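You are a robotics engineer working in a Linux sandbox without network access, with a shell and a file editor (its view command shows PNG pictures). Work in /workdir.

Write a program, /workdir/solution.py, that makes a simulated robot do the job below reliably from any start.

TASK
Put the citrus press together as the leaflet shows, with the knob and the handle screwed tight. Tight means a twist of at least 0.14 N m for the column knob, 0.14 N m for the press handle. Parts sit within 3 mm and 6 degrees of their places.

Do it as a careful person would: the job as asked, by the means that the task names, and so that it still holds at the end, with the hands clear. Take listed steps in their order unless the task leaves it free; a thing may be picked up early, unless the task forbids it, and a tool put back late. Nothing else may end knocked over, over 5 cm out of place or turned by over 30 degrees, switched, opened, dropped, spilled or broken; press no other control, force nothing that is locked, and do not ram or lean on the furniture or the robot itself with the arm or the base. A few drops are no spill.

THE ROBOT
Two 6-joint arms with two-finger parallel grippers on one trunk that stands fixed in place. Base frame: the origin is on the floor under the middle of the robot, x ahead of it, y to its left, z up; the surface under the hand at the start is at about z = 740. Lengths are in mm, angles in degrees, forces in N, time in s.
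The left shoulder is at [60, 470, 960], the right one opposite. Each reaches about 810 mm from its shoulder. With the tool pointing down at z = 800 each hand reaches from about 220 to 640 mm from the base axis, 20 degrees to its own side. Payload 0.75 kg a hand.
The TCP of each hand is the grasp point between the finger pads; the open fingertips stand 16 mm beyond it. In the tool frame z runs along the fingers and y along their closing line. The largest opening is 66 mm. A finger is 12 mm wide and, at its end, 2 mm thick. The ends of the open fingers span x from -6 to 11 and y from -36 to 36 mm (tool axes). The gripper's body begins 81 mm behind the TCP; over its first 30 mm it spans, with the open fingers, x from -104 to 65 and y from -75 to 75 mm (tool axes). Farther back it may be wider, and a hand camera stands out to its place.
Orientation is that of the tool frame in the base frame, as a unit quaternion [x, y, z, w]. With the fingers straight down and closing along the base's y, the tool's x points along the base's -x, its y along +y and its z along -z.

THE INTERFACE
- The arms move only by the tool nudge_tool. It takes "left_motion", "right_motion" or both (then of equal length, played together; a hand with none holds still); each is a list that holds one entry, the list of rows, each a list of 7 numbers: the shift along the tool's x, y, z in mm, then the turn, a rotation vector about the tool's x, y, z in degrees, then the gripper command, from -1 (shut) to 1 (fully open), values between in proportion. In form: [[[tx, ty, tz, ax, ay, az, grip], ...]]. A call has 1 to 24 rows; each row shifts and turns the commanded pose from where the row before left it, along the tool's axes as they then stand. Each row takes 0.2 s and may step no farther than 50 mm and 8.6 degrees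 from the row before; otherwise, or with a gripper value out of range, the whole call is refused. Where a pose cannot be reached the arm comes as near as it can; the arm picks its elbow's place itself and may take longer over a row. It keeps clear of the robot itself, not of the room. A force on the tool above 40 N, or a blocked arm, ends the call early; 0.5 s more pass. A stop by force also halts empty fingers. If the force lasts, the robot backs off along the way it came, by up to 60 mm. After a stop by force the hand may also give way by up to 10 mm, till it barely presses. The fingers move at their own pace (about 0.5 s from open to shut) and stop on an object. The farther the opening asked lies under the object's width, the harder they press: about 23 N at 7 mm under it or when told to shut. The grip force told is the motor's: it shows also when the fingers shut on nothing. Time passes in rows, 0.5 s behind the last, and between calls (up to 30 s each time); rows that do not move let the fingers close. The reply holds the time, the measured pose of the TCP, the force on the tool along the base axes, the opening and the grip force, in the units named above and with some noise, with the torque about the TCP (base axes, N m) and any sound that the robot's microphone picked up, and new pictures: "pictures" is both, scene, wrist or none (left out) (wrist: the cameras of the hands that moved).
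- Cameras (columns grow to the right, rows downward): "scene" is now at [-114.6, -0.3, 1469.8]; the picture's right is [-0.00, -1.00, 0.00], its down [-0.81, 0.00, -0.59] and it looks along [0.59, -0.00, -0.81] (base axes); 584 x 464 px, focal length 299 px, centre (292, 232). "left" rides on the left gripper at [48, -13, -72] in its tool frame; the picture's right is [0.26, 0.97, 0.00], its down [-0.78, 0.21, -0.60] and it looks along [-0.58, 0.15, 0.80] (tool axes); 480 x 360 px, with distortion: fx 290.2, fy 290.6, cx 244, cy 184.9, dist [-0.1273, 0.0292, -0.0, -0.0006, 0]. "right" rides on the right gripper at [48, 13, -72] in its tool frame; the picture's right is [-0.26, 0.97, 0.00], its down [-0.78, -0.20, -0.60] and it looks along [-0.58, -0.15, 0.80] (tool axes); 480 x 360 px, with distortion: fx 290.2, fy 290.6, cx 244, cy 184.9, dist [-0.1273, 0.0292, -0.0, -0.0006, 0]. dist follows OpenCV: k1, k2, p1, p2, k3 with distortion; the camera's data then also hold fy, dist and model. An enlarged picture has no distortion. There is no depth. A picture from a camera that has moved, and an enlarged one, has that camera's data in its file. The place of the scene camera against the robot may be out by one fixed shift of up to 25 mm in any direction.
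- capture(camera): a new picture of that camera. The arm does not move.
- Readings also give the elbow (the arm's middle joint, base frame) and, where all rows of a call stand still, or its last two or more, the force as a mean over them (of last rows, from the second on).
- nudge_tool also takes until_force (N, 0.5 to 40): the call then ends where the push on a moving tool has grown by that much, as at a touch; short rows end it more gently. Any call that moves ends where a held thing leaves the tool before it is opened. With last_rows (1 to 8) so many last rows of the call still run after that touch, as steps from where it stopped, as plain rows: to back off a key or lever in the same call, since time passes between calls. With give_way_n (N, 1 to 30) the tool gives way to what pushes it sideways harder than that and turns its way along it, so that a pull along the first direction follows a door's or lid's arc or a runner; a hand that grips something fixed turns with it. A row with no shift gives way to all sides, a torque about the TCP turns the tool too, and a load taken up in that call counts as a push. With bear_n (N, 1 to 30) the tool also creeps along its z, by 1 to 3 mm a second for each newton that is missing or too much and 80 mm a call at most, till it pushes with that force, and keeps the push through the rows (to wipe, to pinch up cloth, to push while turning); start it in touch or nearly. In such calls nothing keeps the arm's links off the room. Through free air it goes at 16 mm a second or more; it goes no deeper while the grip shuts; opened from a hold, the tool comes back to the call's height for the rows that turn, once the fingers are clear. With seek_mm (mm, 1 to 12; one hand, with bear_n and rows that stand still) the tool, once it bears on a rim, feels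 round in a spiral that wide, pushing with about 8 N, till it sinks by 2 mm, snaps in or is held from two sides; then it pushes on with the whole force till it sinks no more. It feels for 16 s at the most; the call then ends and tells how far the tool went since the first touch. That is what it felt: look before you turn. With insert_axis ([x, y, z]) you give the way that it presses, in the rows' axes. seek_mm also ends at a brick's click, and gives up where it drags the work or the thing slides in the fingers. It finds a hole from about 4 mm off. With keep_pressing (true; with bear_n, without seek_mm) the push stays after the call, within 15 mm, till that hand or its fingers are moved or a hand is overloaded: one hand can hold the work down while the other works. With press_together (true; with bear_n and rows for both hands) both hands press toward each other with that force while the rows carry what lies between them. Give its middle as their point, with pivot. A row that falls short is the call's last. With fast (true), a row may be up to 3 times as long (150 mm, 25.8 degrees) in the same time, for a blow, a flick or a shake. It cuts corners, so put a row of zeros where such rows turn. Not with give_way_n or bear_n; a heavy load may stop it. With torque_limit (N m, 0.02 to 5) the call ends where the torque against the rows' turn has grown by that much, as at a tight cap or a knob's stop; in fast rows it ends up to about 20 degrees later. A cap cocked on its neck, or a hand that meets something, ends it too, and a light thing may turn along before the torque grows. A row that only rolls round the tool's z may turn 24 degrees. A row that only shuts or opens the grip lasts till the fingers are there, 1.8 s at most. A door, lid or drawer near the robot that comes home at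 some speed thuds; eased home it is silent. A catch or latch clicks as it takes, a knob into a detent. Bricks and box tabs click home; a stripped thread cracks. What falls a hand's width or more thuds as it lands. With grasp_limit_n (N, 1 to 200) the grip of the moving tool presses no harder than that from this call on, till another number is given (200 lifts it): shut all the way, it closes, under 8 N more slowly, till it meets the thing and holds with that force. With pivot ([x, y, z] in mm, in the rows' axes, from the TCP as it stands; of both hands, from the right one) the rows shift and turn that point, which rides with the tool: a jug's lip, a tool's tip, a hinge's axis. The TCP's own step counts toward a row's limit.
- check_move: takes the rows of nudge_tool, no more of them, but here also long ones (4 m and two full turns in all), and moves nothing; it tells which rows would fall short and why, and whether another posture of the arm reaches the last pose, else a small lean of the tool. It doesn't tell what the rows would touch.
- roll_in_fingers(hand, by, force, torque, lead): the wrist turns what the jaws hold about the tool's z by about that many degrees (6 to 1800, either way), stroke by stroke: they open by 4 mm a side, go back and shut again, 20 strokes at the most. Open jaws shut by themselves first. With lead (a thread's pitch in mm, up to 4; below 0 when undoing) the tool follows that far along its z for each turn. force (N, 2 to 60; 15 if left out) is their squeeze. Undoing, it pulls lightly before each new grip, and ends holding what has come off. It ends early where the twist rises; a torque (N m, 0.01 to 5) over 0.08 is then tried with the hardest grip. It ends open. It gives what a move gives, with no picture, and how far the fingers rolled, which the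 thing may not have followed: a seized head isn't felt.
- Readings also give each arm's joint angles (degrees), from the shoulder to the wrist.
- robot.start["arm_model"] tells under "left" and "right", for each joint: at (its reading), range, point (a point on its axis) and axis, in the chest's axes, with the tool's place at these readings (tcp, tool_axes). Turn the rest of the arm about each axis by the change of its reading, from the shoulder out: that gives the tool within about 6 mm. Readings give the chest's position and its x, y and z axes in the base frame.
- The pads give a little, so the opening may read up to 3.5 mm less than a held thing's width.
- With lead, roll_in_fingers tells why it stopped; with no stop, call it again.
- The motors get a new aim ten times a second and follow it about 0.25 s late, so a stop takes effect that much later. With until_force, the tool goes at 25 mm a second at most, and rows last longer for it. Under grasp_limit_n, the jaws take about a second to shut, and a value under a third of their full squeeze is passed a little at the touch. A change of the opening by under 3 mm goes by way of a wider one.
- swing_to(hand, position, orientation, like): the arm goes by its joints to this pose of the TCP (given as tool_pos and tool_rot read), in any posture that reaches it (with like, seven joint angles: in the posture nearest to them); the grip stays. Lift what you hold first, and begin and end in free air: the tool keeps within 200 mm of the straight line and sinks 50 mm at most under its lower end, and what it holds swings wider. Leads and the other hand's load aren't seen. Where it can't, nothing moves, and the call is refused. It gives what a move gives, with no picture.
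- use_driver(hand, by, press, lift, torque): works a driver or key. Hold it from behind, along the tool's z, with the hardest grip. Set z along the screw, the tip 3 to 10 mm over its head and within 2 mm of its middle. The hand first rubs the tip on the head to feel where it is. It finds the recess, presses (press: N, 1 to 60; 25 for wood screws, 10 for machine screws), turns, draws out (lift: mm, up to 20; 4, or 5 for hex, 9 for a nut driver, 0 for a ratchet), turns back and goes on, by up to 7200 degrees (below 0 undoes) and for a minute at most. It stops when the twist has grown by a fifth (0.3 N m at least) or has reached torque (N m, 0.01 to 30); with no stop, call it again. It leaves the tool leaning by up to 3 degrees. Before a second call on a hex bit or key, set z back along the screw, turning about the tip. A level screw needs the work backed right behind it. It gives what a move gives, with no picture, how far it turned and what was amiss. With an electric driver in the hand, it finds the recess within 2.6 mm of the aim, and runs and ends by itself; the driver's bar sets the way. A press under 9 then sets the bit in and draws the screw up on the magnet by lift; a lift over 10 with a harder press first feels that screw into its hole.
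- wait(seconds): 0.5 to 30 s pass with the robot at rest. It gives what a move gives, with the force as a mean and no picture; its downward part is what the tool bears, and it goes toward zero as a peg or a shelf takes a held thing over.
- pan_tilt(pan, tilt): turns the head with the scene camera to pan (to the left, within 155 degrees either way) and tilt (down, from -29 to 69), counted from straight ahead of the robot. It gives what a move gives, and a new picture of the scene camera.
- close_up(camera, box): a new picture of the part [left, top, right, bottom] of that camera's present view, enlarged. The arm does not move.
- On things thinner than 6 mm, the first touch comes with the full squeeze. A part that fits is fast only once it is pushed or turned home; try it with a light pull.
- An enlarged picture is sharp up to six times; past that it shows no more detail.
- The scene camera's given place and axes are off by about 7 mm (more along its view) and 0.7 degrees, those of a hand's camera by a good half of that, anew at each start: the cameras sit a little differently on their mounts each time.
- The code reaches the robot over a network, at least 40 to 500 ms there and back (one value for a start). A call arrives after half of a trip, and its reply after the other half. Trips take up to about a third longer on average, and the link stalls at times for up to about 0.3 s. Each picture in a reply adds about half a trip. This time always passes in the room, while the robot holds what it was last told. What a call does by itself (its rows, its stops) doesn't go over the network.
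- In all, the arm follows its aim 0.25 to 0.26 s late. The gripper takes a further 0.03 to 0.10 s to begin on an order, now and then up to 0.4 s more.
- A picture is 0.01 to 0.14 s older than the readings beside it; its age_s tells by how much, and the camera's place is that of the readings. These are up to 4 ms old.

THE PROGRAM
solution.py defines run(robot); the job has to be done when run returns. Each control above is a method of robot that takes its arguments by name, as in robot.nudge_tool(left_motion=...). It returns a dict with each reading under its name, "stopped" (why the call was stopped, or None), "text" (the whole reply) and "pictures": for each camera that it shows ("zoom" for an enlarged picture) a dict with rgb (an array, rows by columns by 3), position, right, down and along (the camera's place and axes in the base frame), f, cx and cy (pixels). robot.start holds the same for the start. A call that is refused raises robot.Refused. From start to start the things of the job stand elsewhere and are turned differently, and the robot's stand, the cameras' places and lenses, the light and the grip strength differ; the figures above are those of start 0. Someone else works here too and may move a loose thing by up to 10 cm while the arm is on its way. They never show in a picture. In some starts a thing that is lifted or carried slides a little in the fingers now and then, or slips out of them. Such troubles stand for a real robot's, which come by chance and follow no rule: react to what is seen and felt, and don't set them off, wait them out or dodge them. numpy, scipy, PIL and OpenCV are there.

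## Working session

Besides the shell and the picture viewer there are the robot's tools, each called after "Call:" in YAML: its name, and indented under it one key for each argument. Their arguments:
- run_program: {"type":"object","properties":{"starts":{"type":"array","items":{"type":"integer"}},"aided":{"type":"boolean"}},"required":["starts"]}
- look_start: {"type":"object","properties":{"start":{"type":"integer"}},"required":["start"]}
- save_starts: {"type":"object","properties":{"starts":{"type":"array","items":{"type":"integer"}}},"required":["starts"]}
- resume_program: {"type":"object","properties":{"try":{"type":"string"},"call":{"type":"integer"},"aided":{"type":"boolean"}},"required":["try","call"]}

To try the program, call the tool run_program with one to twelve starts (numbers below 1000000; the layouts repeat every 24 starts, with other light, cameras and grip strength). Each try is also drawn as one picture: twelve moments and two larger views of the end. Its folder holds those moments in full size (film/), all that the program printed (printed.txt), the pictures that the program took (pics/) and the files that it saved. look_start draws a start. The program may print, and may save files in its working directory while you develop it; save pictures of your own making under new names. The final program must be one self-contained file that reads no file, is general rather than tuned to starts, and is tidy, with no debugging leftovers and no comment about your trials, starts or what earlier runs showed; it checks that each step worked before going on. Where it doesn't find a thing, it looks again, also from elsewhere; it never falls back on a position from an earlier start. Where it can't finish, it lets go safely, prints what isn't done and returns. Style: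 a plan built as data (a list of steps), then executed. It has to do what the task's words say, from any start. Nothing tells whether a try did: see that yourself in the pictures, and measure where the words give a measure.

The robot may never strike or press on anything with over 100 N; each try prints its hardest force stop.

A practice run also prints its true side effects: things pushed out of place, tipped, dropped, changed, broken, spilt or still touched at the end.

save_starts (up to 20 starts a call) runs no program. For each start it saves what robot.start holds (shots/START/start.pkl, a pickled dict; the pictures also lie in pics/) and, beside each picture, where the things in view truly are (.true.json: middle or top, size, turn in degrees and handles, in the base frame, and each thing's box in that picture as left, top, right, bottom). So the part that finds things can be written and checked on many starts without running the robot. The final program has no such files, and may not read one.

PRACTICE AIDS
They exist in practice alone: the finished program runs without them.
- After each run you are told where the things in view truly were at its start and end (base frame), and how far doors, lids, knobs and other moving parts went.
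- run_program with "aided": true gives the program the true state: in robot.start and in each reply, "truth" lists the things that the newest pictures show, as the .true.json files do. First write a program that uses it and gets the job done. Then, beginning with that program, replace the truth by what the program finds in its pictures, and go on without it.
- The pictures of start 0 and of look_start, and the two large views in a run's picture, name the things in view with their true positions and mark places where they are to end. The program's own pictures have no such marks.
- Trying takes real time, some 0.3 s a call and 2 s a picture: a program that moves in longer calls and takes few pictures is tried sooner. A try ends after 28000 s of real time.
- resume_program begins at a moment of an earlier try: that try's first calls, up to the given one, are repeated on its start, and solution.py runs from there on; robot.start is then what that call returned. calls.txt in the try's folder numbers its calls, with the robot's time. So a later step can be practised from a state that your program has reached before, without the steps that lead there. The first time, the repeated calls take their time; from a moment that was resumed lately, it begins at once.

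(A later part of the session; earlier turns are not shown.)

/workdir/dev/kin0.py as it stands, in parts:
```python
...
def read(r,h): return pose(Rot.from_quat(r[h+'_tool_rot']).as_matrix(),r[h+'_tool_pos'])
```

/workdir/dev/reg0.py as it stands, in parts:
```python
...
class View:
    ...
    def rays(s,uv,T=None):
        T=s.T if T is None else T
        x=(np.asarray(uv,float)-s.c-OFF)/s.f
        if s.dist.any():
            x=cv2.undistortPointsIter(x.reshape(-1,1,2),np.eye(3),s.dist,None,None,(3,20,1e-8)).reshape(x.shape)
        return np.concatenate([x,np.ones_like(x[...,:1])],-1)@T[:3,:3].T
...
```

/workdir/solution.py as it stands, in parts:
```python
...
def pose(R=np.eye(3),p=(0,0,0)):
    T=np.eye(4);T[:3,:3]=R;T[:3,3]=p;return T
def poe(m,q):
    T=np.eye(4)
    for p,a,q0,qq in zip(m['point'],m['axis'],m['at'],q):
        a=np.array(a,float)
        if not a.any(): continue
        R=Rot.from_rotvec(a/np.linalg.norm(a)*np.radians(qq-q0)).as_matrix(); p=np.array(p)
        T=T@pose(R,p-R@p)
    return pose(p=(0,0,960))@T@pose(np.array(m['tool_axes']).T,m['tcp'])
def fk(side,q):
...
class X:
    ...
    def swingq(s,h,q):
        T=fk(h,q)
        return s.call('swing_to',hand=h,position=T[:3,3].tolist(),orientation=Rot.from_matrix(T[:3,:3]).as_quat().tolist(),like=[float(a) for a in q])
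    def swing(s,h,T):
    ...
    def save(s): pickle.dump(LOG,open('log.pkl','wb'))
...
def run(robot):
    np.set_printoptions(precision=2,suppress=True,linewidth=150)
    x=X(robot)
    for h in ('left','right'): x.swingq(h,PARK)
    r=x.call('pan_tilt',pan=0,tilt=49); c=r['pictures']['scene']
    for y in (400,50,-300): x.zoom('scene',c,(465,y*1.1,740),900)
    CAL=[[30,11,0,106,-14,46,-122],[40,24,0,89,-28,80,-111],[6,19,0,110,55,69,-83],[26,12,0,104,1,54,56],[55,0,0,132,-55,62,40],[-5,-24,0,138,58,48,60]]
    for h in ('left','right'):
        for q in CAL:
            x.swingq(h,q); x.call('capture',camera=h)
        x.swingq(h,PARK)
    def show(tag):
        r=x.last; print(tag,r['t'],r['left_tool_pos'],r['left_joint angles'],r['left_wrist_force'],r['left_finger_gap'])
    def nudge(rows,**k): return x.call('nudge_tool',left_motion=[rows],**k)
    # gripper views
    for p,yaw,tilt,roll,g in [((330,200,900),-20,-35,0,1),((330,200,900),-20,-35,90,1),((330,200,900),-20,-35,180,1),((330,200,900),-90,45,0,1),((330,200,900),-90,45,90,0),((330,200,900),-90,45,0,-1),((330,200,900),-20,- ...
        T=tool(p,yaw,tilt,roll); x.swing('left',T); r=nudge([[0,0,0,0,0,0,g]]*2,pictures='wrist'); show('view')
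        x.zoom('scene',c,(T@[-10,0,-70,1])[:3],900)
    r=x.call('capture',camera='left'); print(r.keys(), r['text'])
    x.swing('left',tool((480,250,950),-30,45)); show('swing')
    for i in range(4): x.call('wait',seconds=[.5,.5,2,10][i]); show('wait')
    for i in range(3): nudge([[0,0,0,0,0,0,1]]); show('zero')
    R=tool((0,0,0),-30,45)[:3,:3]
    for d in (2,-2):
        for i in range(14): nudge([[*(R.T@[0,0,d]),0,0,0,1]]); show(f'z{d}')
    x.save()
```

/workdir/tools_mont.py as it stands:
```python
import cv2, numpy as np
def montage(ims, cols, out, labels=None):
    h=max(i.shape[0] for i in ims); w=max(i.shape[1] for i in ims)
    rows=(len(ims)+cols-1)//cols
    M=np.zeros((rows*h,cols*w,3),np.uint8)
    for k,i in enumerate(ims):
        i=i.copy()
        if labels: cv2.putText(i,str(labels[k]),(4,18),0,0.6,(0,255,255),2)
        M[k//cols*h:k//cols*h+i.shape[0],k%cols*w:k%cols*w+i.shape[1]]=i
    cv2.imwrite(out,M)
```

View /workdir/tmp/a.png

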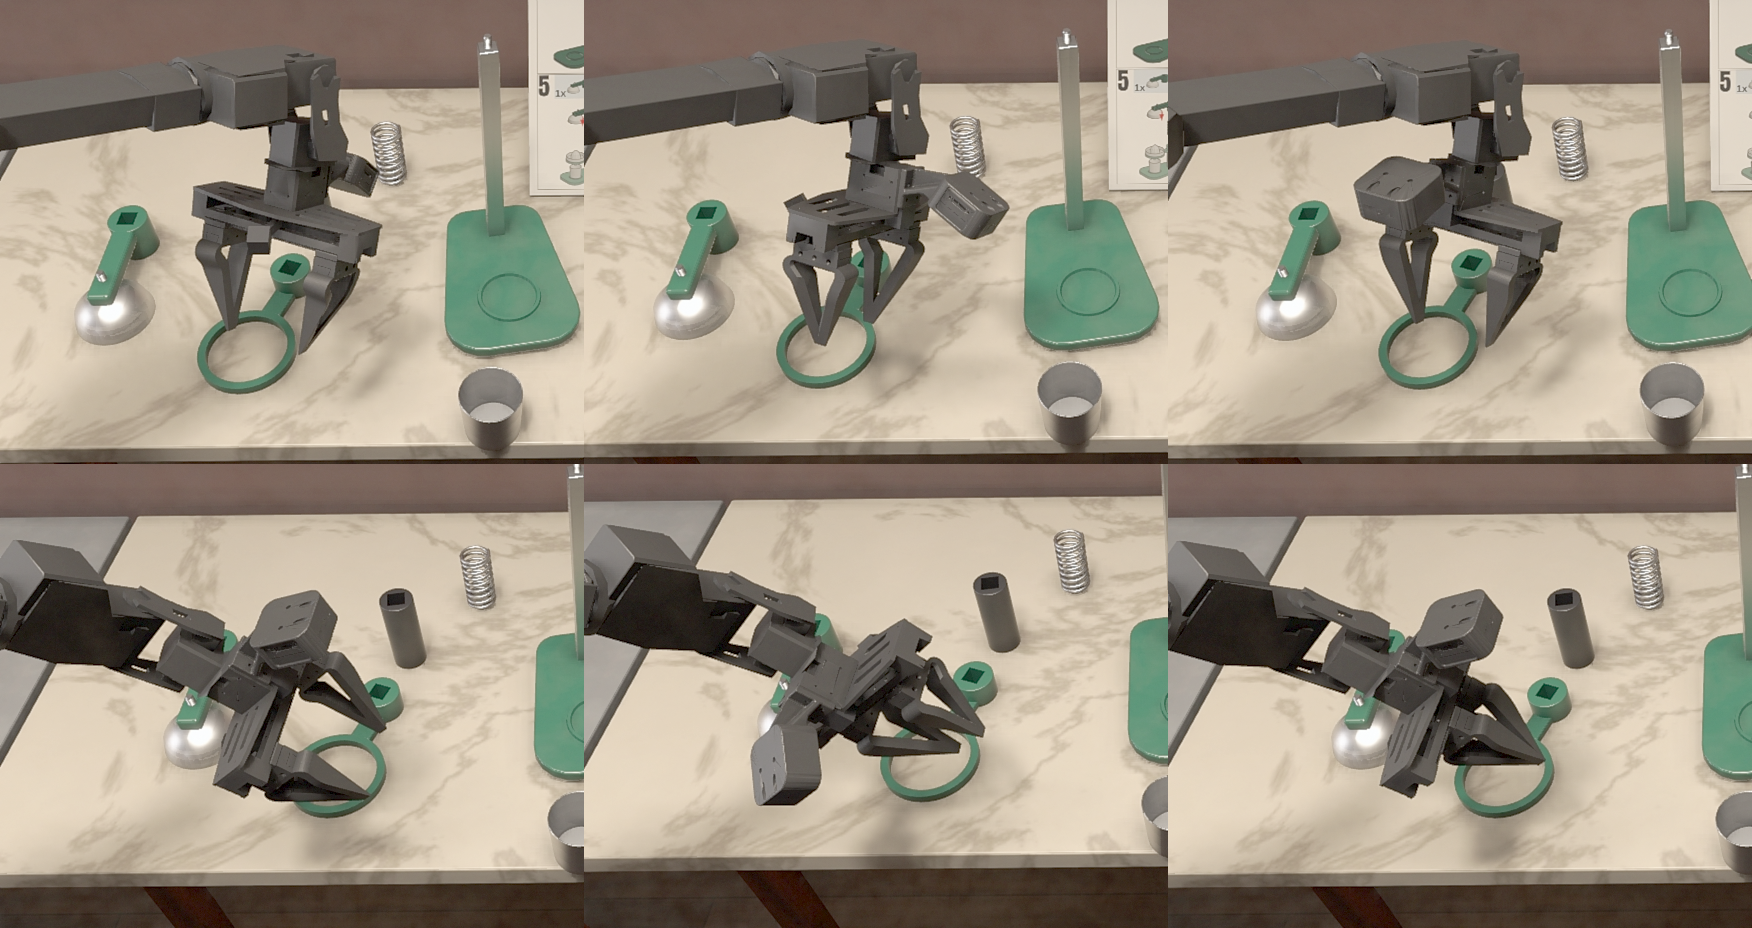

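```bash
mkdir -p /workdir/src; cd /workdir; cat > src/00_head.py <<'E'
"""Put the citrus press together as its leaflet shows.

The program first calibrates cameras and arms against the veins of the table top. It finds
the parts by fitting their shapes to pictures, plans a grip for each, carries it to its place,
guides it home and checks by eye that it sits there. Lengths are in mm, angles in degrees.
"""
import itertools
from dataclasses import dataclass, field

import cv2
import numpy as np
from scipy.optimize import least_squares
from scipy.spatial import ConvexHull
from scipy.spatial.transform import Rotation

SIDES = ("left", "right")


class Trouble(Exception):
    """Something did not go as planned."""


# ---------------------------------------------------------------- geometry

def unit(v):
    return v / np.maximum(np.linalg.norm(v, axis=-1, keepdims=True), 1e-12)


def shift(x=0.0, y=0.0, z=0.0):
    """Pose (4 x 4) of a pure shift; arrays give a stack of poses."""
    x, y, z = np.broadcast_arrays(x, y, z)
    T = np.tile(np.eye(4), x.shape + (1, 1))
    T[..., :3, 3] = np.stack([x, y, z], -1)
    return T


def about(axis, angle):
    """Pose of a turn about axis "x", "y" or "z"; an array gives a stack of poses."""
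    a = np.radians(angle)
    i, j = {"x": (1, 2), "y": (2, 0), "z": (0, 1)}[axis]
    T = np.tile(np.eye(4), np.shape(a) + (1, 1))
    T[..., i, i] = T[..., j, j] = np.cos(a)
    T[..., j, i] = np.sin(a)
    T[..., i, j] = -np.sin(a)
    return T


def from_twist(d):
    """Pose from six numbers: a shift and a rotation vector."""
    T = shift(*d[:3])
    T[:3, :3] = cv2.Rodrigues(np.radians(np.asarray(d[3:], float)))[0]
    return T


def to_twist(T):
    turn = Rotation.from_matrix(T[..., :3, :3]).as_rotvec(degrees=True)
    return np.concatenate([T[..., :3, 3], turn], -1)


def from_axes(axes, position):
    T = shift(*position)
    u, _, v = np.linalg.svd(np.transpose(axes))
    T[:3, :3] = u @ v
    return T


def inverse(T):
    return np.linalg.inv(T)


def move(T, points):
    """The points carried by a pose, or by each of a stack of poses."""
    points = np.asarray(points, float)
    if points.ndim == 1:
        return T[..., :3, :3] @ points + T[..., :3, 3]
    return points @ np.swapaxes(T[..., :3, :3], -1, -2) + T[..., None, :3, 3]


def heading(T):
    return np.degrees(np.arctan2(T[..., 1, 0], T[..., 0, 0]))


def angle_between(a, b):
    return np.degrees(np.arccos(np.clip((unit(a) * unit(b)).sum(-1), -1, 1)))


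def wrap(angle, period=360.0):
    return (angle + period / 2) % period - period / 2


E
cat > src/10_chain.py <<'E'
# ---------------------------------------------------------------- kinematics

JOINTS = [0, 1, 3, 4, 5, 6]     # the third of the seven angles in a reading is no joint


class Chain:
    """Waist, shoulder, elbow and a three-joint wrist, measured off the robot's arm model."""

    def __init__(self, model, chest):
        points = np.array(model["point"])
        self.limits = np.array(model["range"])[JOINTS]
        self.shoulder = points[1] + np.round(chest)
        self.sign = np.sign(model["axis"][0][2])
        upper = points[3] - points[1]
        self.upper = np.linalg.norm(upper)
        self.bend = angle_between(upper, np.array([0, 0, 1.0])) * np.sign(upper[0]) - model["at"][1]
        self.fore = np.linalg.norm(points[5] - points[3])
        self.hand = np.linalg.norm(model["tcp"] - points[5])

    def frames(self, q):
        """Poses of the elbow, the wrist and the tool."""
        q = np.moveaxis(np.asarray(q, float), -1, 0)
        elbow = (shift(*self.shoulder) @ about("z", self.sign * q[0]) @ about("y", q[1] + self.bend)
                 @ shift(z=self.upper) @ about("y", q[2] - self.bend - 90))
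        wrist = elbow @ shift(self.fore) @ about("x", self.sign * q[3])
        tool = (wrist @ about("y", q[4]) @ about("x", self.sign * q[5])
                @ shift(self.hand) @ about("y", 90))
        return elbow, wrist, tool

    def tool(self, q):
        return self.frames(q)[2]

    def postures(self, T):
        """Joint angles for both turns of the wrist (last but one axis); NaN beyond reach."""
        wrist = T[..., :3, 3] - self.hand * T[..., :3, 2] - self.shoulder
        d = np.linalg.norm(wrist, axis=-1)
        a, b = self.upper, self.fore
        with np.errstate(invalid="ignore"):
            at_shoulder = np.degrees(np.arccos((a * a + d * d - b * b) / (2 * a * d)))
            at_wrist = np.degrees(np.arccos((b * b + d * d - a * a) / (2 * b * d)))
        azimuth = np.degrees(np.arctan2(wrist[..., 1], wrist[..., 0]))
        rise = np.degrees(np.arcsin(wrist[..., 2] / d))
        shoulder = 90 - rise - at_shoulder - self.bend
        pitch = at_wrist - rise
        M = about("y", -pitch) @ about("z", -azimuth) @ T @ about("y", -90)
        found = []
        for s in (1, -1):
            hand = np.degrees([self.sign * np.arctan2(s * M[..., 1, 0], -s * M[..., 2, 0]),
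                               s * np.arccos(np.clip(M[..., 0, 0], -1, 1)),
                               self.sign * np.arctan2(s * M[..., 0, 1], s * M[..., 0, 2])])
            found.append(np.stack([self.sign * azimuth, shoulder, pitch - shoulder + 90, *hand], -1))
        return np.stack(found, -2)

    def solve(self, T, near):
        """The posture for this tool pose that lies nearest to the given one."""
        near = np.asarray(near, float)[..., None, :]
        q = near + wrap(self.postures(T) - near)
        pick = np.nan_to_num(np.abs(q - near).sum(-1)).argmin(-1)
        return np.take_along_axis(q, pick[..., None, None], -2)[..., 0, :]

    def jacobian(self, q):
        """Shift and turn of the tool, in its own axes, for each degree of each joint."""
        return to_twist(inverse(self.tool(q)) @ self.tool(q + 0.01 * np.eye(6))).T / 0.01


E
cat > src/20_view.py <<'E'
# ---------------------------------------------------------------- pictures

class View:
    """One picture with its lens and the pose of its camera."""

    def __init__(self, picture):
        self.rgb = picture["rgb"]
        self.size = np.array(self.rgb.shape[1::-1])
        self.told = from_axes([picture[k] for k in ("right", "down", "along")], picture["position"])
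        self.pose = self.told
        self.focal = np.array([picture["f"], picture.get("fy", picture["f"])])
        self.centre = np.array([picture["cx"], picture["cy"]]) - 0.5
        self.dist = np.array(picture.get("dist", np.zeros(5)), float)
        self.side = None        # the hand that carries the camera, if any
        self.hands = {}         # side -> (joint readings, finger gap) when it was taken

    @property
    def eye(self):
        return self.pose[:3, 3]

    def pixels(self, local):
        """Pixels of points given in the camera's own axes."""
        p = local[..., :2] / np.maximum(local[..., 2:], 1e-3)
        if self.dist.any():
            k1, k2, p1, p2, _ = self.dist
            r2 = np.minimum((p * p).sum(-1, keepdims=True), 2.0)
            xy = p.prod(-1, keepdims=True)
            p = p * (1 + k1 * r2 + k2 * r2 * r2) + 2 * xy * [p1, p2] + (r2 + 2 * p * p) * [p2, p1]
        return p * self.focal + self.centre

    def project(self, points):
        return self.pixels((np.asarray(points, float) - self.eye) @ self.pose[:3, :3])

    def inside(self, pixels, border=2):
        return ((pixels >= border) & (pixels < self.size - 1 - border)).all(-1)

    def sample(self, image, pixels):
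        pixels = np.asarray(pixels, np.float32)
        return cv2.remap(image, pixels[..., 0], pixels[..., 1], cv2.INTER_LINEAR,
                         borderMode=cv2.BORDER_REPLICATE)

    def on_level(self, pixel, z):
        """The point at height z that an undistorted picture shows at this pixel."""
        return meet_level(self.pose, np.append((pixel - self.centre) / self.focal, 1), z)


def meet_level(camera, rays, z):
    """Where rays, given in a camera's axes, meet the level z."""
    d = rays @ camera[:3, :3].T
    return camera[:3, 3] + d * (z - camera[2, 3]) / d[..., 2:]


def log_colour(rgb):
    return np.log(rgb.astype(np.float32) + 6)


def chroma(colour):
    return colour[..., :2] - colour[..., 1:]


def blur(image, sigma):
    return cv2.GaussianBlur(np.asarray(image, np.float32), (0, 0), sigma)


# ---------------------------------------------------------------- calibration

WORK_AREA = ((190, 790), (-600, 690))       # x and y range that the arms can serve


class TableMap:
    """The veins of the table top as the scene camera sees them, laid out flat."""

    def __init__(self, views, level, step):
        self.step, self.level, self.camera = step, level, views[0].pose
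        x, y = np.meshgrid(*[np.arange(*span, step) for span in WORK_AREA], indexing="ij")
        self.grid = np.stack([x, y, np.full_like(x, level, dtype=float)], -1)
        colour, seen = np.zeros(self.grid.shape, np.float32), np.zeros(x.shape, bool)
        for view in views:
            flat, shown = self.flatten(view)
            both = shown & seen
            if both.any():
                flat += np.median(colour[both] - flat[both], axis=0)
            colour[shown & ~seen] = flat[shown & ~seen]
            seen |= shown
        self.veins, self.bare = self.find_veins(colour, seen, seen)

    def flatten(self, view):
        local = (self.grid - view.eye) @ view.pose[:3, :3]
        pixels = view.pixels(local)
        shown = view.inside(pixels) & (local[..., 2] > 30)
        if view.side:
            shown &= np.linalg.norm(local, axis=-1) < min(600, 3.5 * (view.eye[2] - self.level))
        return view.sample(blur(log_colour(view.rgb), self.step / 3), pixels), shown

    def find_veins(self, colour, shown, likely):
        """Fine contrast of the cells that have the table's colour, and which cells those are."""
        light = colour.mean(-1)
        top = colour[likely & (light >= np.percentile(light[likely], 55))]
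        top = np.median(top, axis=0)
        bare = shown & (np.abs(chroma(colour - top)).max(-1) < 0.12) & (light > top.mean() - 0.6)
        bare = cv2.erode(bare.astype(np.uint8), np.ones((int(8 / self.step),) * 2)).astype(np.float32)
        fine, broad = (blur(light * bare, s / self.step) / (blur(bare, s / self.step) + 1e-6)
                       for s in (self.step, 7.5))
        return np.clip((fine - broad) * bare, -0.08, 0.08), bare

    def match(self, view, patch, search, tolerance):
        """Rays of a hand picture and of the scene camera to the same veins, with their weights."""
        colour, shown = self.flatten(view)
        likely = shown & (self.bare > 0)
        if likely.sum() < 400:
            return None
        veins, bare = self.find_veins(colour, shown, likely)
        half, reach = int(patch / 2 / self.step), int(search / self.step)
        atlas = np.pad(self.veins, reach)
        found = []
        for i, j in itertools.product(*[range(half, n - half, half) for n in bare.shape]):
            cut = np.s_[i - half:i + half + 1, j - half:j + half + 1]
            if not bare[i, j] or bare[cut].mean() < 0.6 or veins[cut].std() < 0.004:
                continue
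            near = atlas[i - half:i + half + 2 * reach + 1, j - half:j + half + 2 * reach + 1]
            power = cv2.matchTemplate(near * near, bare[cut], cv2.TM_CCORR).clip(0) + 1e-3
            like = cv2.matchTemplate(near, veins[cut], cv2.TM_CCORR) / np.sqrt(power * (veins[cut] ** 2).sum())
            a, b = np.unravel_index(like.argmax(), like.shape)
            if like[a, b] < 0.6 or min(a, b) == 0 or max(a, b) == 2 * reach:
                continue
            w = like[a - 1:a + 2, b - 1:b + 2]
            mixed = (w[0, 2] + w[2, 0] - w[0, 0] - w[2, 2]) / 4
            sharp = np.array([[2 * w[1, 1] - w[0, 1] - w[2, 1], mixed], [mixed, 2 * w[1, 1] - w[1, 0] - w[1, 2]]])
            if np.linalg.eigvalsh(sharp)[0] > 0.01:
                peak = np.linalg.solve(sharp, [w[2, 1] - w[0, 1], w[1, 2] - w[1, 0]]) / 2 + [a, b] - reach
                weight = np.linalg.cholesky(sharp / (1.1 - like[a, b])).T / self.step
                found.append((self.grid[i, j], self.grid[i, j] + [*peak * self.step, 0], weight))
        if len(found) < 10:
            return None
        here, there, weight = map(np.array, zip(*found))
        _, agree = cv2.findHomography(here[:, :2], there[:, :2], cv2.RANSAC, tolerance)
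        agree = agree.ravel() > 0
        if agree.sum() < 10:
            return None
        return move(inverse(view.pose), here[agree]), move(inverse(self.camera), there[agree]), weight[agree]


class Calibration:
    """Errors of the scene camera's pose, the table's height, the joint readings and the hand cameras' mounts."""

    SPREAD = np.array([20] * 3 + [1] * 3 + [2] + 2 * ([2.5] * 6 + [3.5] * 3 + [0.4] * 3))

    def __init__(self, start, level):
        self.chains, self.mounts = {}, {}
        for side in SIDES:
            model = start["arm_model"][side]
            self.chains[side] = Chain(model, start["chest position"])
            tool = from_axes(model["tool_axes"], model["tcp"] + np.round(start["chest position"]))
            self.mounts[side] = inverse(tool) @ View(start["pictures"][side]).told
        self.nominal_level = level
        self.errors = np.zeros(len(self.SPREAD))

    @property
    def level(self):
        return self.nominal_level + self.errors[6]

    def offsets(self, side):
        """What the joints truly stand at, less their readings."""
        return self.errors[7 + 12 * SIDES.index(side):][:6]

    def mount(self, side):
        return self.mounts[side] @ from_twist(self.errors[13 + 12 * SIDES.index(side):][:6])

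    def tool(self, side, reading):
        return self.chains[side].tool(reading + self.offsets(side))

    def camera(self, view):
        if view.side is None:
            return view.told @ from_twist(self.errors[:6])
        return self.tool(view.side, view.hands[view.side][0]) @ self.mount(view.side)

    def adjust(self, scene, looks):
        """Make the hand pictures agree with the scene pictures on where the veins lie."""
        for step, patch, search, tolerance in ((3, 66, 75, 7), (1.5, 42, 12, 3), (1.5, 36, 5, 1.5)):
            for view in scene + looks:
                view.pose = self.camera(view)
            table = TableMap(scene, self.level, step)
            pairs = [(view, table.match(view, patch, search, tolerance)) for view in looks]
            pairs = [(view, rays) for view, rays in pairs if rays]

            def gaps(view, rays):
                here = meet_level(self.camera(view), rays[0], self.level)
                there = meet_level(self.camera(scene[0]), rays[1], self.level)
                return np.einsum("nij,nj->ni", rays[2], (here - there)[:, :2])

            def residuals(errors):
                self.errors = errors
                return np.concatenate([gaps(*pair).ravel() for pair in pairs] + [0.5 * errors / self.SPREAD])

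            for loss, scale in (("soft_l1", 0.5), ("cauchy", 0.25)):
                self.errors = least_squares(residuals, self.errors, loss=loss, f_scale=scale, max_nfev=25).x
        for view in scene + looks:
            view.pose = self.camera(view)
        good = [view.side for view, rays in pairs if np.median(np.abs(gaps(view, rays))) < 0.3]
        return {side: good.count(side) for side in SIDES}


E
cat > build.sh <<'E'
#!/bin/bash
# usage: build.sh [experiment file]   -> solution.py ; always refreshes dev/lib.py
cd /workdir; cat src/*.py > dev/lib.py
if [ -n "$1" ]; then cat dev/lib.py dev/devtools.py "$1" > solution.py; else cp dev/lib.py solution.py; fi
E
chmod +x build.sh; touch dev/devtools.py; ./build.sh
cat > dev/load.py <<'E'
import pickle,sys,time,os,glob
sys.path.insert(0,'/workdir/dev'); sys.path.insert(0,'/workdir')
from lib import *
from tools_mont import montage
np.set_printoptions(precision=2,suppress=True,linewidth=170)
def load(run,calibrate=True):
    LOG=pickle.load(open(f'/workdir/runs/{run}/log.pkl','rb'))
    cal=Calibration(LOG[0][2],740.)
    scene=[];looks=[];last=LOG[0][2];truth={}
    for i,(n,k,r) in enumerate(LOG):
        if 'left_tool_pos' in r: last=r
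        for t in r.get('truth',[]): truth[t['name']]=t
        if n=='start': continue
        for cam,p in r.get('pictures',{}).items():
            v=View(p); v.index=i; v.kind=cam
            if cam=='zoom': cam=k['camera']
            v.hands={s:(np.array(last[s+'_joint angles'])[JOINTS],last[s+'_finger_gap']) for s in SIDES}
            if cam!='scene':
                v.side=cam; v.hands[cam]=(cal.chains[cam].solve(v.told@inverse(cal.mounts[cam]),v.hands[cam][0]),v.hands[cam][1]); looks.append(v)
            elif v.kind=='zoom': scene.append(v)
    f=f'/workdir/runs/{run}/cal.npy'
    if calibrate and os.path.exists(f): cal.errors=np.load(f)
    elif calibrate:
        t=time.time(); g=cal.adjust(scene[:3],looks[:50] if run.startswith('004') else looks[:12]); np.save(f,cal.errors); print(run,g,round(time.time()-t,1),'s')
    for v in scene+looks: v.pose=cal.camera(v)
    return cal,scene,looks,truth
if __name__=='__main__':
    for run in sorted(os.listdir('/workdir/runs')):
        if run[:3] in('004','005','006'):
            cal=load(run)[0]; e=cal.errors; print('  scene',e[:7],'\n  L',e[7:19],'\n  R',e[19:])
E
python3 dev/load.py
```

```text
004_start0 {'left': 19, 'right': 21} 114.1 s
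  scene [ 0.97 12.37 -2.85  0.73 -0.02  0.47 -0.86] 
  L [-0.17 -0.27  0.63  0.05 -0.85 -3.25  1.45 -2.41  3.8  -0.02  0.07  0.05] 
  R [-1.07 -0.16  0.3   3.07 -0.74 -0.94 -0.37 -1.81  4.43 -0.05 -0.04 -0.88]
005_start25 {'left': 6, 'right': 6} 38.1 s
  scene [-9.35 -6.04 27.38  0.    0.25  0.47  3.59] 
  L [ 0.99 -0.2  -0.17 -0.66 -1.13 -3.41 -4.72  2.82  4.32 -0.15  0.14  0.13] 
  R [-0.77 -0.24 -0.18  2.04  1.94 -0.99 -0.13 -3.04 -5.11 -0.35  0.08  0.04]
005_start26 {'left': 6, 'right': 6} 43.6 s
  scene [-21.88  -1.64  16.48   0.07  -0.47   0.15   2.58] 
  L [-0.14  0.02 -0.31 -0.54  0.7  -2.93  3.57 -0.62 -7.19  0.42  0.05  0.9 ] 
  R [-0.97 -0.14 -0.48  4.38 -0.64 -0.16 -1.89 -5.82  1.22  0.09  0.06  0.06]
005_start27 {'left': 6, 'right': 6} 39.4 s
  scene [ 19.33   3.52 -13.56  -0.48  -0.2   -0.11   0.04] 
  L [-0.18  0.09 -0.03 -0.1   2.66 -0.33 -0.32 -0.2  -5.72  0.18 -0.1  -0.85] 
  R [ 1.05  0.22 -0.22 -2.19  1.13  0.96  1.1  -0.99  4.57  0.3  -0.42 -0.05]
005_start28 {'left': 6, 'right': 6} 33.2 s
  scene [-12.09  14.2   -2.85  -0.74   1.12   0.97  -0.13] 
  L [ 1.72  0.11 -0.3  -2.43 -2.28 -4.53 -3.3   0.97 -3.46  0.54 -0.7  -0.02] 
  R [-0.18  0.17 -0.23 -2.67  1.42 -2.75  1.38 -2.98  2.77 -0.19  0.05  0.01]
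005_start34 {'left': 6, 'right': 6} 29.7 s
  scene [20.99 -6.03 10.07  0.28  0.3  -0.41  0.9 ] 
  L [ 0.03 -0.09 -0.02 -0.48  1.77 -1.49  4.08  0.8  -0.62 -0.21 -0.06 -0.03] 
  R [ 0.63  0.23 -0.5  -1.01  0.94 -0.85 -2.24 -0.47 -3.51  0.2  -0.02 -0.03]
005_start35 {'left': 6, 'right': 6} 30.5 s
  scene [-14.69   0.88   3.56  -0.56  -0.16   0.26  -1.41] 
  L [  0.13  -0.2    0.46  -1.7    1.63  -1.53   1.32   2.35 -12.87   0.01   0.06   0.05] 
  R [ 0.38 -0.14  0.47 -0.59  0.81  0.9  -1.69 -0.68  0.16  0.02  0.09  0.12]
005_start38 {'left': 6, 'right': 6} 32.0 s
  scene [12.41 -7.26 20.09 -0.26 -0.44 -1.13  2.26] 
  L [-0.95 -0.21  0.    3.21  0.57  0.87 -2.49  3.76 -2.87 -0.08  0.16  0.07] 
  R [  0.35  -0.32   0.18  -0.02  -0.79  -0.47  -1.22   2.07 -10.35   0.     0.73   0.04]
005_start40 {'left': 6, 'right': 5} 30.1 s
  scene [  2.82  21.17 -32.39   0.41  -0.02   0.23  -0.52] 
  L [ 0.03 -0.33  0.39  0.99  0.48 -2.36  4.79 -2.93  2.52 -0.05  0.18  0.11] 
  R [ 0.55 -0.12  0.46 -3.38  0.92 -1.94 -0.61 -4.64 -5.42 -0.13 -0.13 -0.1 ]
005_start42 {'left': 6, 'right': 6} 30.2 s
  scene [ -0.23  18.45 -20.24   0.62   0.41  -0.64   0.87] 
  L [ 0.4  -0.06  0.06 -1.69  2.32  0.68 -0.24  0.88 -2.68  0.14  0.26  0.06] 
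  R [-0.86 -0.14  0.05  2.7   1.94 -0.42  2.84 -5.21  0.97 -0.29  0.09  0.03]
005_start47 {'left': 6, 'right': 6} 30.5 s
  scene [-10.45  -2.99  -3.33  -0.18  -0.53  -0.26   1.72] 
  L [-0.18 -0.38  0.48  0.12  1.61 -0.84 -0.92 -5.03 -8.16 -0.26 -0.16 -0.04] 
  R [ 0.35 -0.38  0.48  0.74 -0.46 -3.21 -0.59  1.19 -8.47 -0.13 -0.15 -0.09]
006_start0 {'left': 5, 'right': 6} 30.1 s
  scene [-2.95 12.72 -0.85  0.76  0.11  0.54 -0.21] 
  L [-0.18 -0.29  0.63  0.05 -0.78 -3.35  1.4  -2.91  4.18 -0.05  0.1   0.07] 
  R [-0.73 -0.35  0.53  3.17 -0.88 -0.83 -0.73 -2.93  4.94 -0.26 -0.07 -0.63]
```

```bash
cd /workdir; cat > src/30_shape.py <<'E'
# ---------------------------------------------------------------- shapes

def lathe(profile, x=0.0, sides=40):
    """A solid of revolution as a stack of rings; the profile lists (radius, height)."""
    a = np.linspace(0, 2 * np.pi, sides, endpoint=False)
    return np.array([np.c_[x + r * np.cos(a), r * np.sin(a), np.full(sides, z)] for r, z in profile])


def loft(*sections):
    """A solid through rectangles (x0, x1, y0, y1, z), listed with rising z."""
    rings = [[(x0, y0, z), (x1, y0, z), (x1, y1, z), (x0, y1, z)] for x0, x1, y0, y1, z in sections]
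    return capped(np.array(rings, float))


def box(x, y, z):
    return loft((*x, *y, z[0]), (*x, *y, z[1]))


def capped(rings):
    ends = np.broadcast_to(rings[[0, -1]].mean(1, keepdims=True), (2,) + rings.shape[1:])
    return np.concatenate([ends[:1], rings, ends[1:]])


def slab(corners, radius, layers):
    """A plate with round corners; layers lists (inset, height)."""
    corners = np.array(corners, float)
    side = np.diff(corners, axis=0, append=corners[:1])
    out = np.arctan2(-side[:, 0], side[:, 1])
    arcs = [(c, a + t * ((b - a) % (2 * np.pi))) for c, a, b in zip(corners, np.roll(out, 1), out)
            for t in np.linspace(0, 1, 6)]
    return capped(np.array([[(*(c + (radius - inset) * np.array([np.cos(a), np.sin(a)])), z) for c, a in arcs]
                            for inset, z in layers]))


def coil(radius, wire, course):
    """A wound wire; course lists (turns, height) along it."""
    turns = np.arange(0, course[-1][0] + 1e-6, 1 / 16)
    a, b = 2 * np.pi * turns[:, None], np.linspace(0, 2 * np.pi, 12, endpoint=False)
    r = radius + wire * np.cos(b)
    z = np.interp(turns, *np.transpose(course))[:, None] - wire * np.sin(b)
    return capped(np.stack([r * np.cos(a), r * np.sin(a), z], -1))


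class Mesh:
    """Faces and edges of a union of solids, each given as a stack of rings."""

    def __init__(self, solids):
        faces, ends, normals, source = [], [], [], []
        for index, rings in enumerate(solids):
            a, d = rings[:-1], rings[1:]
            b, c = np.roll(a, -1, 1), np.roll(d, -1, 1)
            normal = unit(np.cross(c - a, d - b))
            faces += [np.stack(corners, -2).reshape(-1, 3, 3) for corners in ((a, b, c), (a, c, d))]
            for pair, beside in (((a[1:], b[1:]), (normal[:-1], normal[1:])),
                                 ((a, d), (normal, np.roll(normal, 1, 1)))):
                ends.append(np.stack(pair, -2).reshape(-1, 2, 3))
                normals.append(np.stack(beside, -2).reshape(-1, 2, 3))
                source += [index] * len(ends[-1])
        faces = np.concatenate(faces)
        normal = np.cross(faces[:, 1] - faces[:, 0], faces[:, 2] - faces[:, 0])
        real = np.linalg.norm(normal, axis=1) > 1e-6
        self.faces, self.face_normals = faces[real], normal[real]
        self.ends, self.normals, self.source = np.concatenate(ends), np.concatenate(normals), np.array(source)
        self.sharp = (self.normals[:, 0] * self.normals[:, 1]).sum(1) < np.cos(np.radians(38))
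        corners = self.faces.reshape(-1, 3)
        self.middle = (corners.min(0) + corners.max(0)) / 2
        self.radius = np.linalg.norm(corners - self.middle, axis=1).max()
        self.hull = corners[ConvexHull(corners).vertices]

    def skin(self, spacing):
        """Points spread over the surface and along its edges."""
        rng = np.random.default_rng(0)
        area = np.linalg.norm(self.face_normals, axis=1) / 2
        count = int(6 * area.sum() / spacing ** 2)
        spread = np.einsum("nk,nkj->nj", rng.dirichlet([0.7] * 3, count),
                           rng.choice(self.faces, count, p=area / area.sum()))
        points = np.concatenate([self.faces.reshape(-1, 3), spread])
        return points[np.unique(np.round(points / spacing), axis=0, return_index=True)[1]]

    def hides(self, eye, points, slack=1.0):
        """Which points lie behind the mesh, seen from the eye (all in the mesh's axes)."""
        rays = points - eye
        length = np.linalg.norm(rays, axis=1)
        hidden = np.zeros(len(points), bool)
        near = np.linalg.norm(np.cross(rays, self.middle - eye), axis=1) < self.radius * length
        front = ((eye - self.faces[:, 0]) * self.face_normals).sum(1) > 1e-3
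        if near.any() and front.any():
            basis = np.linalg.inv(np.swapaxes(self.faces[front] - eye, 1, 2)).astype(np.float32)
            a, b, c = (basis[:, k] @ rays[near].T.astype(np.float32) for k in range(3))
            behind = a + b + c > 1 + slack / length[near]
            hidden[near] = (behind & (np.minimum(np.minimum(a, b), c) > 0)).any(0)
        return hidden

    def contour(self, view, pose, count):
        """Points on the outline and the sharp edges that this view would show, with their directions."""
        eye = move(inverse(pose), view.eye)
        facing = np.einsum("nkj,nj->nk", self.normals, eye - self.ends[:, 0]) > 0
        outline = facing[:, 0] != facing[:, 1]
        index = np.flatnonzero(outline | (self.sharp & facing.all(1)))
        ends = move(inverse(view.pose) @ pose, self.ends[index])
        pixels = view.pixels(ends)
        length = np.linalg.norm(pixels[:, 1] - pixels[:, 0], axis=1) * (ends[..., 2] > 10).all(1)
        length *= (pixels.max(1) > 0).all(1) & (pixels.min(1) < view.size).all(1)
        run = np.concatenate([[0], np.cumsum(length)])
        marks = np.arange(1, run[-1], max(2.5, run[-1] / count))
        k = np.searchsorted(run, marks) - 1
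        index, part = index[k], ((marks - run[k]) / length[k])[:, None]
        along = self.ends[index, 1] - self.ends[index, 0]
        points = self.ends[index, 0] + part * along
        shown = ~self.hides(eye, points + 0.05 * self.normals[index].sum(1))
        return points[shown], unit(along[shown]), self.source[index[shown]], outline[index[shown]]

    def silhouette(self, view, pose):
        local = move(inverse(view.pose) @ pose, self.faces)
        front = ((move(inverse(pose), view.eye) - self.faces[:, 0]) * self.face_normals).sum(1) > 0
        mask = np.zeros(view.size[::-1], np.uint8)
        for face in np.round(view.pixels(local[front & (local[..., 2] > 10).all(1)]) * 8).astype(np.int32):
            cv2.fillConvexPoly(mask, face, 1, shift=3)
        return mask > 0


E
cat > src/40_fit.py <<'E'
# ---------------------------------------------------------------- fitting shapes to pictures

class Edges:
    """A shape's contour points in one view, and the picture's edges found beside them."""

    def __init__(self, view, mesh, pose, screens, reach, count=400):
        points, along, source, outline = mesh.contour(view, pose, count)
        world = move(pose, points)
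        pixels = view.project(world)
        shown = view.inside(pixels, 4)
        for screen, where in screens:
            back = inverse(where)
            shown[shown] = ~screen.hides(move(back, view.eye), move(back, world[shown]))
        self.view, self.total = view, len(points)
        self.points, self.pixels = points[shown], pixels[shown]
        self.source, self.outline = source[shown], outline[shown]
        self.along = unit(view.project(move(pose, self.points + 0.1 * along[shown])) - self.pixels)
        self.across = self.along[:, ::-1] * [1, -1]
        self.steps = np.arange(-reach - 1.5, reach + 1.6, 0.5)
        self.strength = np.zeros((len(self.points), len(self.steps)))
        self.found = self.strength + self.steps
        if len(self.points):
            self.search()

    def search(self):
        line = self.pixels[:, None] + self.steps[:, None] * self.across[:, None]
        slope = sum(self.view.sample(self.view.slopes, line + d * self.along[:, None]) for d in (-1, 0, 1)) / 3
        slope = slope.reshape(slope.shape[:2] + (2, 3))
        cross, beside = (np.linalg.norm(np.einsum("nskc,nk->nsc", slope, v), axis=-1)
                         for v in (self.across, self.along))
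        before, after = np.roll(cross, 1, 1), np.roll(cross, -1, 1)
        peak = (cross > before) & (cross >= after) & (cross > 2 * beside) & self.view.inside(line)
        peak[:, [0, -1]] = False
        self.strength = peak * cross ** 2 / (cross ** 2 + EDGE_SLOPE ** 2)
        self.found += peak * 0.25 * (after - before) / np.maximum(2 * cross - before - after, 1e-6)

    def offsets(self, local):
        """How far the points, given in the camera's axes, have come from where they were sampled."""
        return ((self.view.pixels(local) - self.pixels) * self.across).sum(-1)

    def pull(self, local, width):
        """Each point's distance to the edges near it, and the trust that this deserves."""
        gap = self.found - self.offsets(local)[:, None]
        vote = self.strength ** 2 * np.exp(-0.5 * (gap / width) ** 2)
        total = vote.sum(1)
        return (vote * gap).sum(1) / (total + 1e-9), total / (total + 0.15)

    def support(self, width=1.0):
        """For each point, how clearly the picture has an edge right there."""
        return (self.strength * np.exp(-0.5 * (self.found / width) ** 2)).max(1)


EDGE_SLOPE = 0.12       # change of root brightness per pixel that counts as half an edge


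def fit_pose(mesh, pose, sights, spread, reaches=(8, 4, 2), anchor=None):
    """Refine a pose from edges.

    sights lists (view, frame, screens): the pose is counted in that frame, and the screens
    (mesh, pose) may hide the shape. spread (6 x 6) takes a unit error to the twist, in the
    shape's own axes, by which the pose may be off the anchor. Returns the pose and what
    is then known of it, as a spread again.
    """
    anchor = pose if anchor is None else anchor
    prior = np.linalg.inv(spread @ spread.T)
    probes = np.array([from_twist(d) for d in 0.01 * np.eye(6)])
    for reach in reaches:
        found = [(Edges(view, mesh, frame @ pose, screens, reach), inverse(view.pose) @ frame)
                 for view, frame, screens in sights]
        for width in np.geomspace(0.7 * reach, max(0.6, 0.2 * reach), 5):
            known, drive = prior.copy(), -prior @ to_twist(inverse(anchor) @ pose)
            for edges, camera in found:
                local = move(camera @ pose, edges.points)
                gap, trust = edges.pull(local, width)
                slope = (edges.offsets(move(camera @ pose @ probes, edges.points)) - edges.offsets(local)) / 0.01
                weighted = slope * trust / (1 + 0.5 * width) ** 2
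                known += weighted @ slope.T
                drive += weighted @ gap
            pose = pose @ from_twist(np.linalg.solve(known, drive))
    return pose, np.linalg.cholesky(np.linalg.inv(known))


E
python3 - <<'E'
s=open('/workdir/src/20_view.py').read()
s=s.replace('''    def pixels(self, local):''','''    @cached_property
    def slopes(self):
        """Slopes of the root brightness to the right and downward, for each colour."""
        root = blur(np.sqrt(self.rgb + 4.0), 0.7)
        return [cv2.Sobel(root, -1, *order, scale=1 / 8) for order in ((1, 0), (0, 1))]

    def pixels(self, local):''')
open('/workdir/src/20_view.py','w').write(s)
s=open('/workdir/src/00_head.py').read()
s=s.replace("from dataclasses import dataclass, field\n","from dataclasses import dataclass, field\nfrom functools import cached_property\n")
open('/workdir/src/00_head.py','w').write(s)
s=open('/workdir/src/40_fit.py').read()
s=s.replace('''        slope = sum(self.view.sample(self.view.slopes, line + d * self.along[:, None]) for d in (-1, 0, 1)) / 3
        slope = slope.reshape(slope.shape[:2] + (2, 3))
        cross, beside = (np.linalg.norm(np.einsum("nskc,nk->nsc", slope, v), axis=-1)
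''','''        slope = [sum(self.view.sample(image, line + d * self.along[:, None]) for d in (-1, 0, 1)) / 3
                 for image in self.view.slopes]
        cross, beside = (np.linalg.norm(np.einsum("knsc,nk->nsc", slope, v), axis=-1)
''')
s=s.replace("EDGE_SLOPE = 0.12 ","EDGE_SLOPE = 0.25 ")
open('/workdir/src/40_fit.py','w').write(s)
E
./build.sh
cat > dev/vis.py <<'E'
from load import *
def crop(view,mesh,pose,size=460,screens=(),pad=1.15,gamma=.7,centre=None,rad=None,draw=True):
    c=view.project(move(pose,mesh.middle if centre is None else centre))
    if rad is None:
        p=view.project(move(pose,mesh.hull)); c=(p.min(0)+p.max(0))/2; r=(p.max(0)-p.min(0)).max()/2*pad
    else: r=rad*view.focal[0]/np.linalg.norm(move(pose,centre)-view.eye)
    k=size/2/r
    M=np.array([[k,0,size/2-k*c[0]],[0,k,size/2-k*c[1]]])
    im=cv2.warpAffine((255*(view.rgb[...,::-1]/255.)**gamma).astype(np.uint8),M,(size,size),flags=cv2.INTER_CUBIC)
    if draw:
        e=Edges(view,mesh,pose,screens,2,count=500); s=e.support()
        for p,ss in zip(e.pixels,s): cv2.circle(im,tuple(np.round((M[:,:2]@p+M[:,2])*8).astype(int)),9,(0,255,255) if ss>.4 else (255,0,255),-1,cv2.LINE_AA,3)
    return im
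def level_spread(pose,xy=5,z=.5,tilt=.2,yaw=5):
    R=pose[:3,:3].T; return np.kron(np.eye(2),R)@np.diag([xy,xy,z,tilt,tilt,yaw])
E
cat > dev/geo.py <<'E'
from vis import *
def cyl(r,z0,z1,x=0): return lathe([(0,z0),(r,z0),(r,z1),(0,z1)],x)
def hole(w,z0,z1): return box((-w/2,w/2),(-w/2,w/2),(z0-.02,z1+.02))
G={}
G['press base']=(dict(back=10,front=135,wb=30,wf=44,r=27,z0=1,z1=16,col=9,top=255,tip=268,seat=96,so=30,si=26.5,sh=19,stud=4),lambda p:[
  slab([(-p['back'],-p['wb']),(p['front'],-p['wf']),(p['front'],p['wf']),(-p['back'],p['wb'])],p['r'],[(0,p['z0']),(0,p['z1']-3),(.4,p['z1']-1.5),(1.5,p['z1']-.4),(3,p['z1'])]),
  box((-p['col'],p['col']),(-p['col'],p['col']),(p['z1'],p['top'])), cyl(p['stud'],p['top'],p['tip']),
  lathe([(p['si'],p['z1']),(p['so'],p['z1']),(p['so'],p['sh']),(p['si'],p['sh']),(p['si'],p['z1'])],p['seat'])])
G['spacer sleeve']=(dict(r=18,h=90,w=19.5),lambda p:[cyl(p['r'],0,p['h']),hole(p['w'],0,p['h'])])
G['ring bracket']=(dict(r=20,h=28,w=19.5,ro=48,ri=40,rh=10,x=96,nw=9,nh=10),lambda p:[cyl(p['r'],0,p['h']),hole(p['w'],0,p['h']),
  lathe([(p['ri'],0),(p['ro'],0),(p['ro'],p['rh']),(p['ri'],p['rh']),(p['ri'],0)],p['x']),box((15,p['x']-p['ro']+3),(-p['nw'],p['nw']),(0,p['nh']))])
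G['press head']=(dict(r=20,h=46,w=19.5,aw=12,a0=33,a1=46,end=112,x=96,sx=86,tip=56,stud=4,d0=40,d1=38,d2=33,d3=24,d4=12,dz=0),lambda p:[cyl(p['r'],0,p['h']),hole(p['w'],0,p['h']),
  box((14,p['end']),(-p['aw'],p['aw']),(p['a0'],p['a1'])),cyl(p['stud'],p['a1'],p['tip'],p['sx']),
  lathe([(0,p['dz']),(p['d0'],p['dz']),(p['d1'],10),(p['d2'],19),(p['d3'],27),(p['d4'],32),(0,34)],p['x'])])
G['juice cup']=(dict(r0=25,r1=29,h=56),lambda p:[lathe([(0,0),(p['r0'],0),(p['r1'],p['h']),(p['r1']-.8,p['h']),(p['r0']-.8,1),(0,1)])])
G['strainer cone']=(dict(r=41.5,t=1.5,c0=24.5,c1=23,c2=19,c3=12,c4=5,h=43),lambda p:[lathe([(0,0),(p['r'],0),(p['r'],p['t']),(p['c0'],p['t']),(p['c1'],12),(p['c2'],23),(p['c3'],34),(p['c4'],40.5),(0,p['h'])])])
G['juice funnel']=(dict(s=5,sz=12,r1=35,z1=25,r2=38,z2=37,r=46.5,z3=38,h=52,ri=38,zi=39,r4=34,z4=27),lambda p:[lathe([(0,0),(p['s'],0),(p['s'],p['sz']),(p['r1'],p['z1']),(p['r2'],p['z2']),(p['r'],p['z3']),(p['r'],p['h']),(p['r']-.8,p['h']),(p['r']-.8,p['zi']),(p['ri'],p['zi']),(p['r4'],p['z4']),(4,p['sz']+1),(0,p['sz']+1)])])
G['column knob']=(dict(r0=11.5,z0=15,r1=16.7,h=29),lambda p:[lathe([(0,0),(p['r0'],0),(p['r0'],p['z0']),(p['r1'],p['z0']),(p['r1'],p['h']-1),(p['r1']-1,p['h']),(0,p['h'])])])
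G['press handle']=(dict(r0=9.5,r1=9.5,r2=8,r3=12,r4=13.4,r5=13.4,r6=11.5,r7=7,h=98),lambda p:[lathe([(0,0),(p['r0'],0),(p['r1'],12),(p['r2'],19),(p['r3'],36),(p['r4'],60),(p['r5'],85),(p['r6'],92),(p['r7'],96.5),(0,p['h'])])])
G['drying ring']=(dict(ro=49,ri=40,h=40),lambda p:[lathe([(p['ri'],0),(p['ro'],0),(p['ro'],p['h']),(p['ri'],p['h']),(p['ri'],0)])])
G['peg board']=(dict(a=65,b=35,h=12,x=35,y=0,r=3.5,t=22),lambda p:[box((-p['a'],p['a']),(-p['b'],p['b']),(0,p['h']))]+[cyl(p['r'],p['h'],p['t'],s*p['x'])+[0,p['y'],0] for s in(-1,1)])
G['coil spring']=(dict(r=16.3,w=1.7,n=9,z0=1.7,z1=73.3),lambda p:[coil(p['r'],p['w'],[(0,p['z0']),(9,p['z1'])])])
OFFS={'press base':61,'ring bracket':62,'press head':58}
def guess(n,t,level):
    if n in OFFS: return shift(*t['centre'][:2],level)@about('z',t['yaw']-90)@shift(-OFFS[n])
    return shift(*t['centre'][:2],t['foot_top_z'][0]-740+level)@about('z',t['yaw'])
def sees(v,m,T,minpx=0):
    p=v.project(move(T,m.hull)); return v.inside(p).mean()>.45 and (move(inverse(v.pose)@T,m.hull)[:,2]>30).all()
if __name__=='__main__':
    cal,scene,looks,truth=load('004_start0'); ims=[]
    for n,(p,f) in G.items():
        m=Mesh(f(p)); T=guess(n,truth[n],cal.level)
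        if n=='juice funnel': continue
        vs=[v for v in scene+looks if sees(v,m,T)]
        best=max([v for v in scene[3:] if sees(v,m,T)] or [v for v in scene if sees(v,m,T)],key=lambda v:-np.linalg.norm(v.project(move(T,m.middle))-v.size/2))
        T2,S=fit_pose(m,T,[(v,np.eye(4),[]) for v in vs],level_spread(T),(8,5,3,2))
        print(n,len(vs),T2[:3,3]-T[:3,3],wrap(heading(T2)-heading(T)))
        ims.append(crop(best,m,T2))
    montage(ims,4,'/workdir/tmp/a.png')
E
time python3 dev/geo.py
```

```text
press base 11 [ 0.43  1.93 -1.29] 0.4698178210815058
spacer sleeve 16 [ 0.91  1.05 -0.61] -4.580974593570403
ring bracket 20 [ 0.32  1.54 -0.67] 0.4411419632848492
press head 15 [-0.47  2.29 -1.67] 0.31941892341257017
juice cup 21 [ 0.35  1.21 -0.28] 0.9328477198736209
strainer cone 18 [0.82 1.44 0.01] 0.22966698478037983
column knob 24 [ 0.62  1.4  -0.15] -1.771061189440502
press handle 12 [1.06 1.64 1.12] -1.331242736934172
drying ring 24 [1.12 1.53 0.04] -0.2782159362232619
peg board 22 [ 1.15  1.42 -0.7 ] 0.14708545909417126
coil spring 19 [ 0.72  1.38 -0.55] 0.23423165923409783
real	0m8.046s
user	0m8.194s
sys	0m2.214s
```

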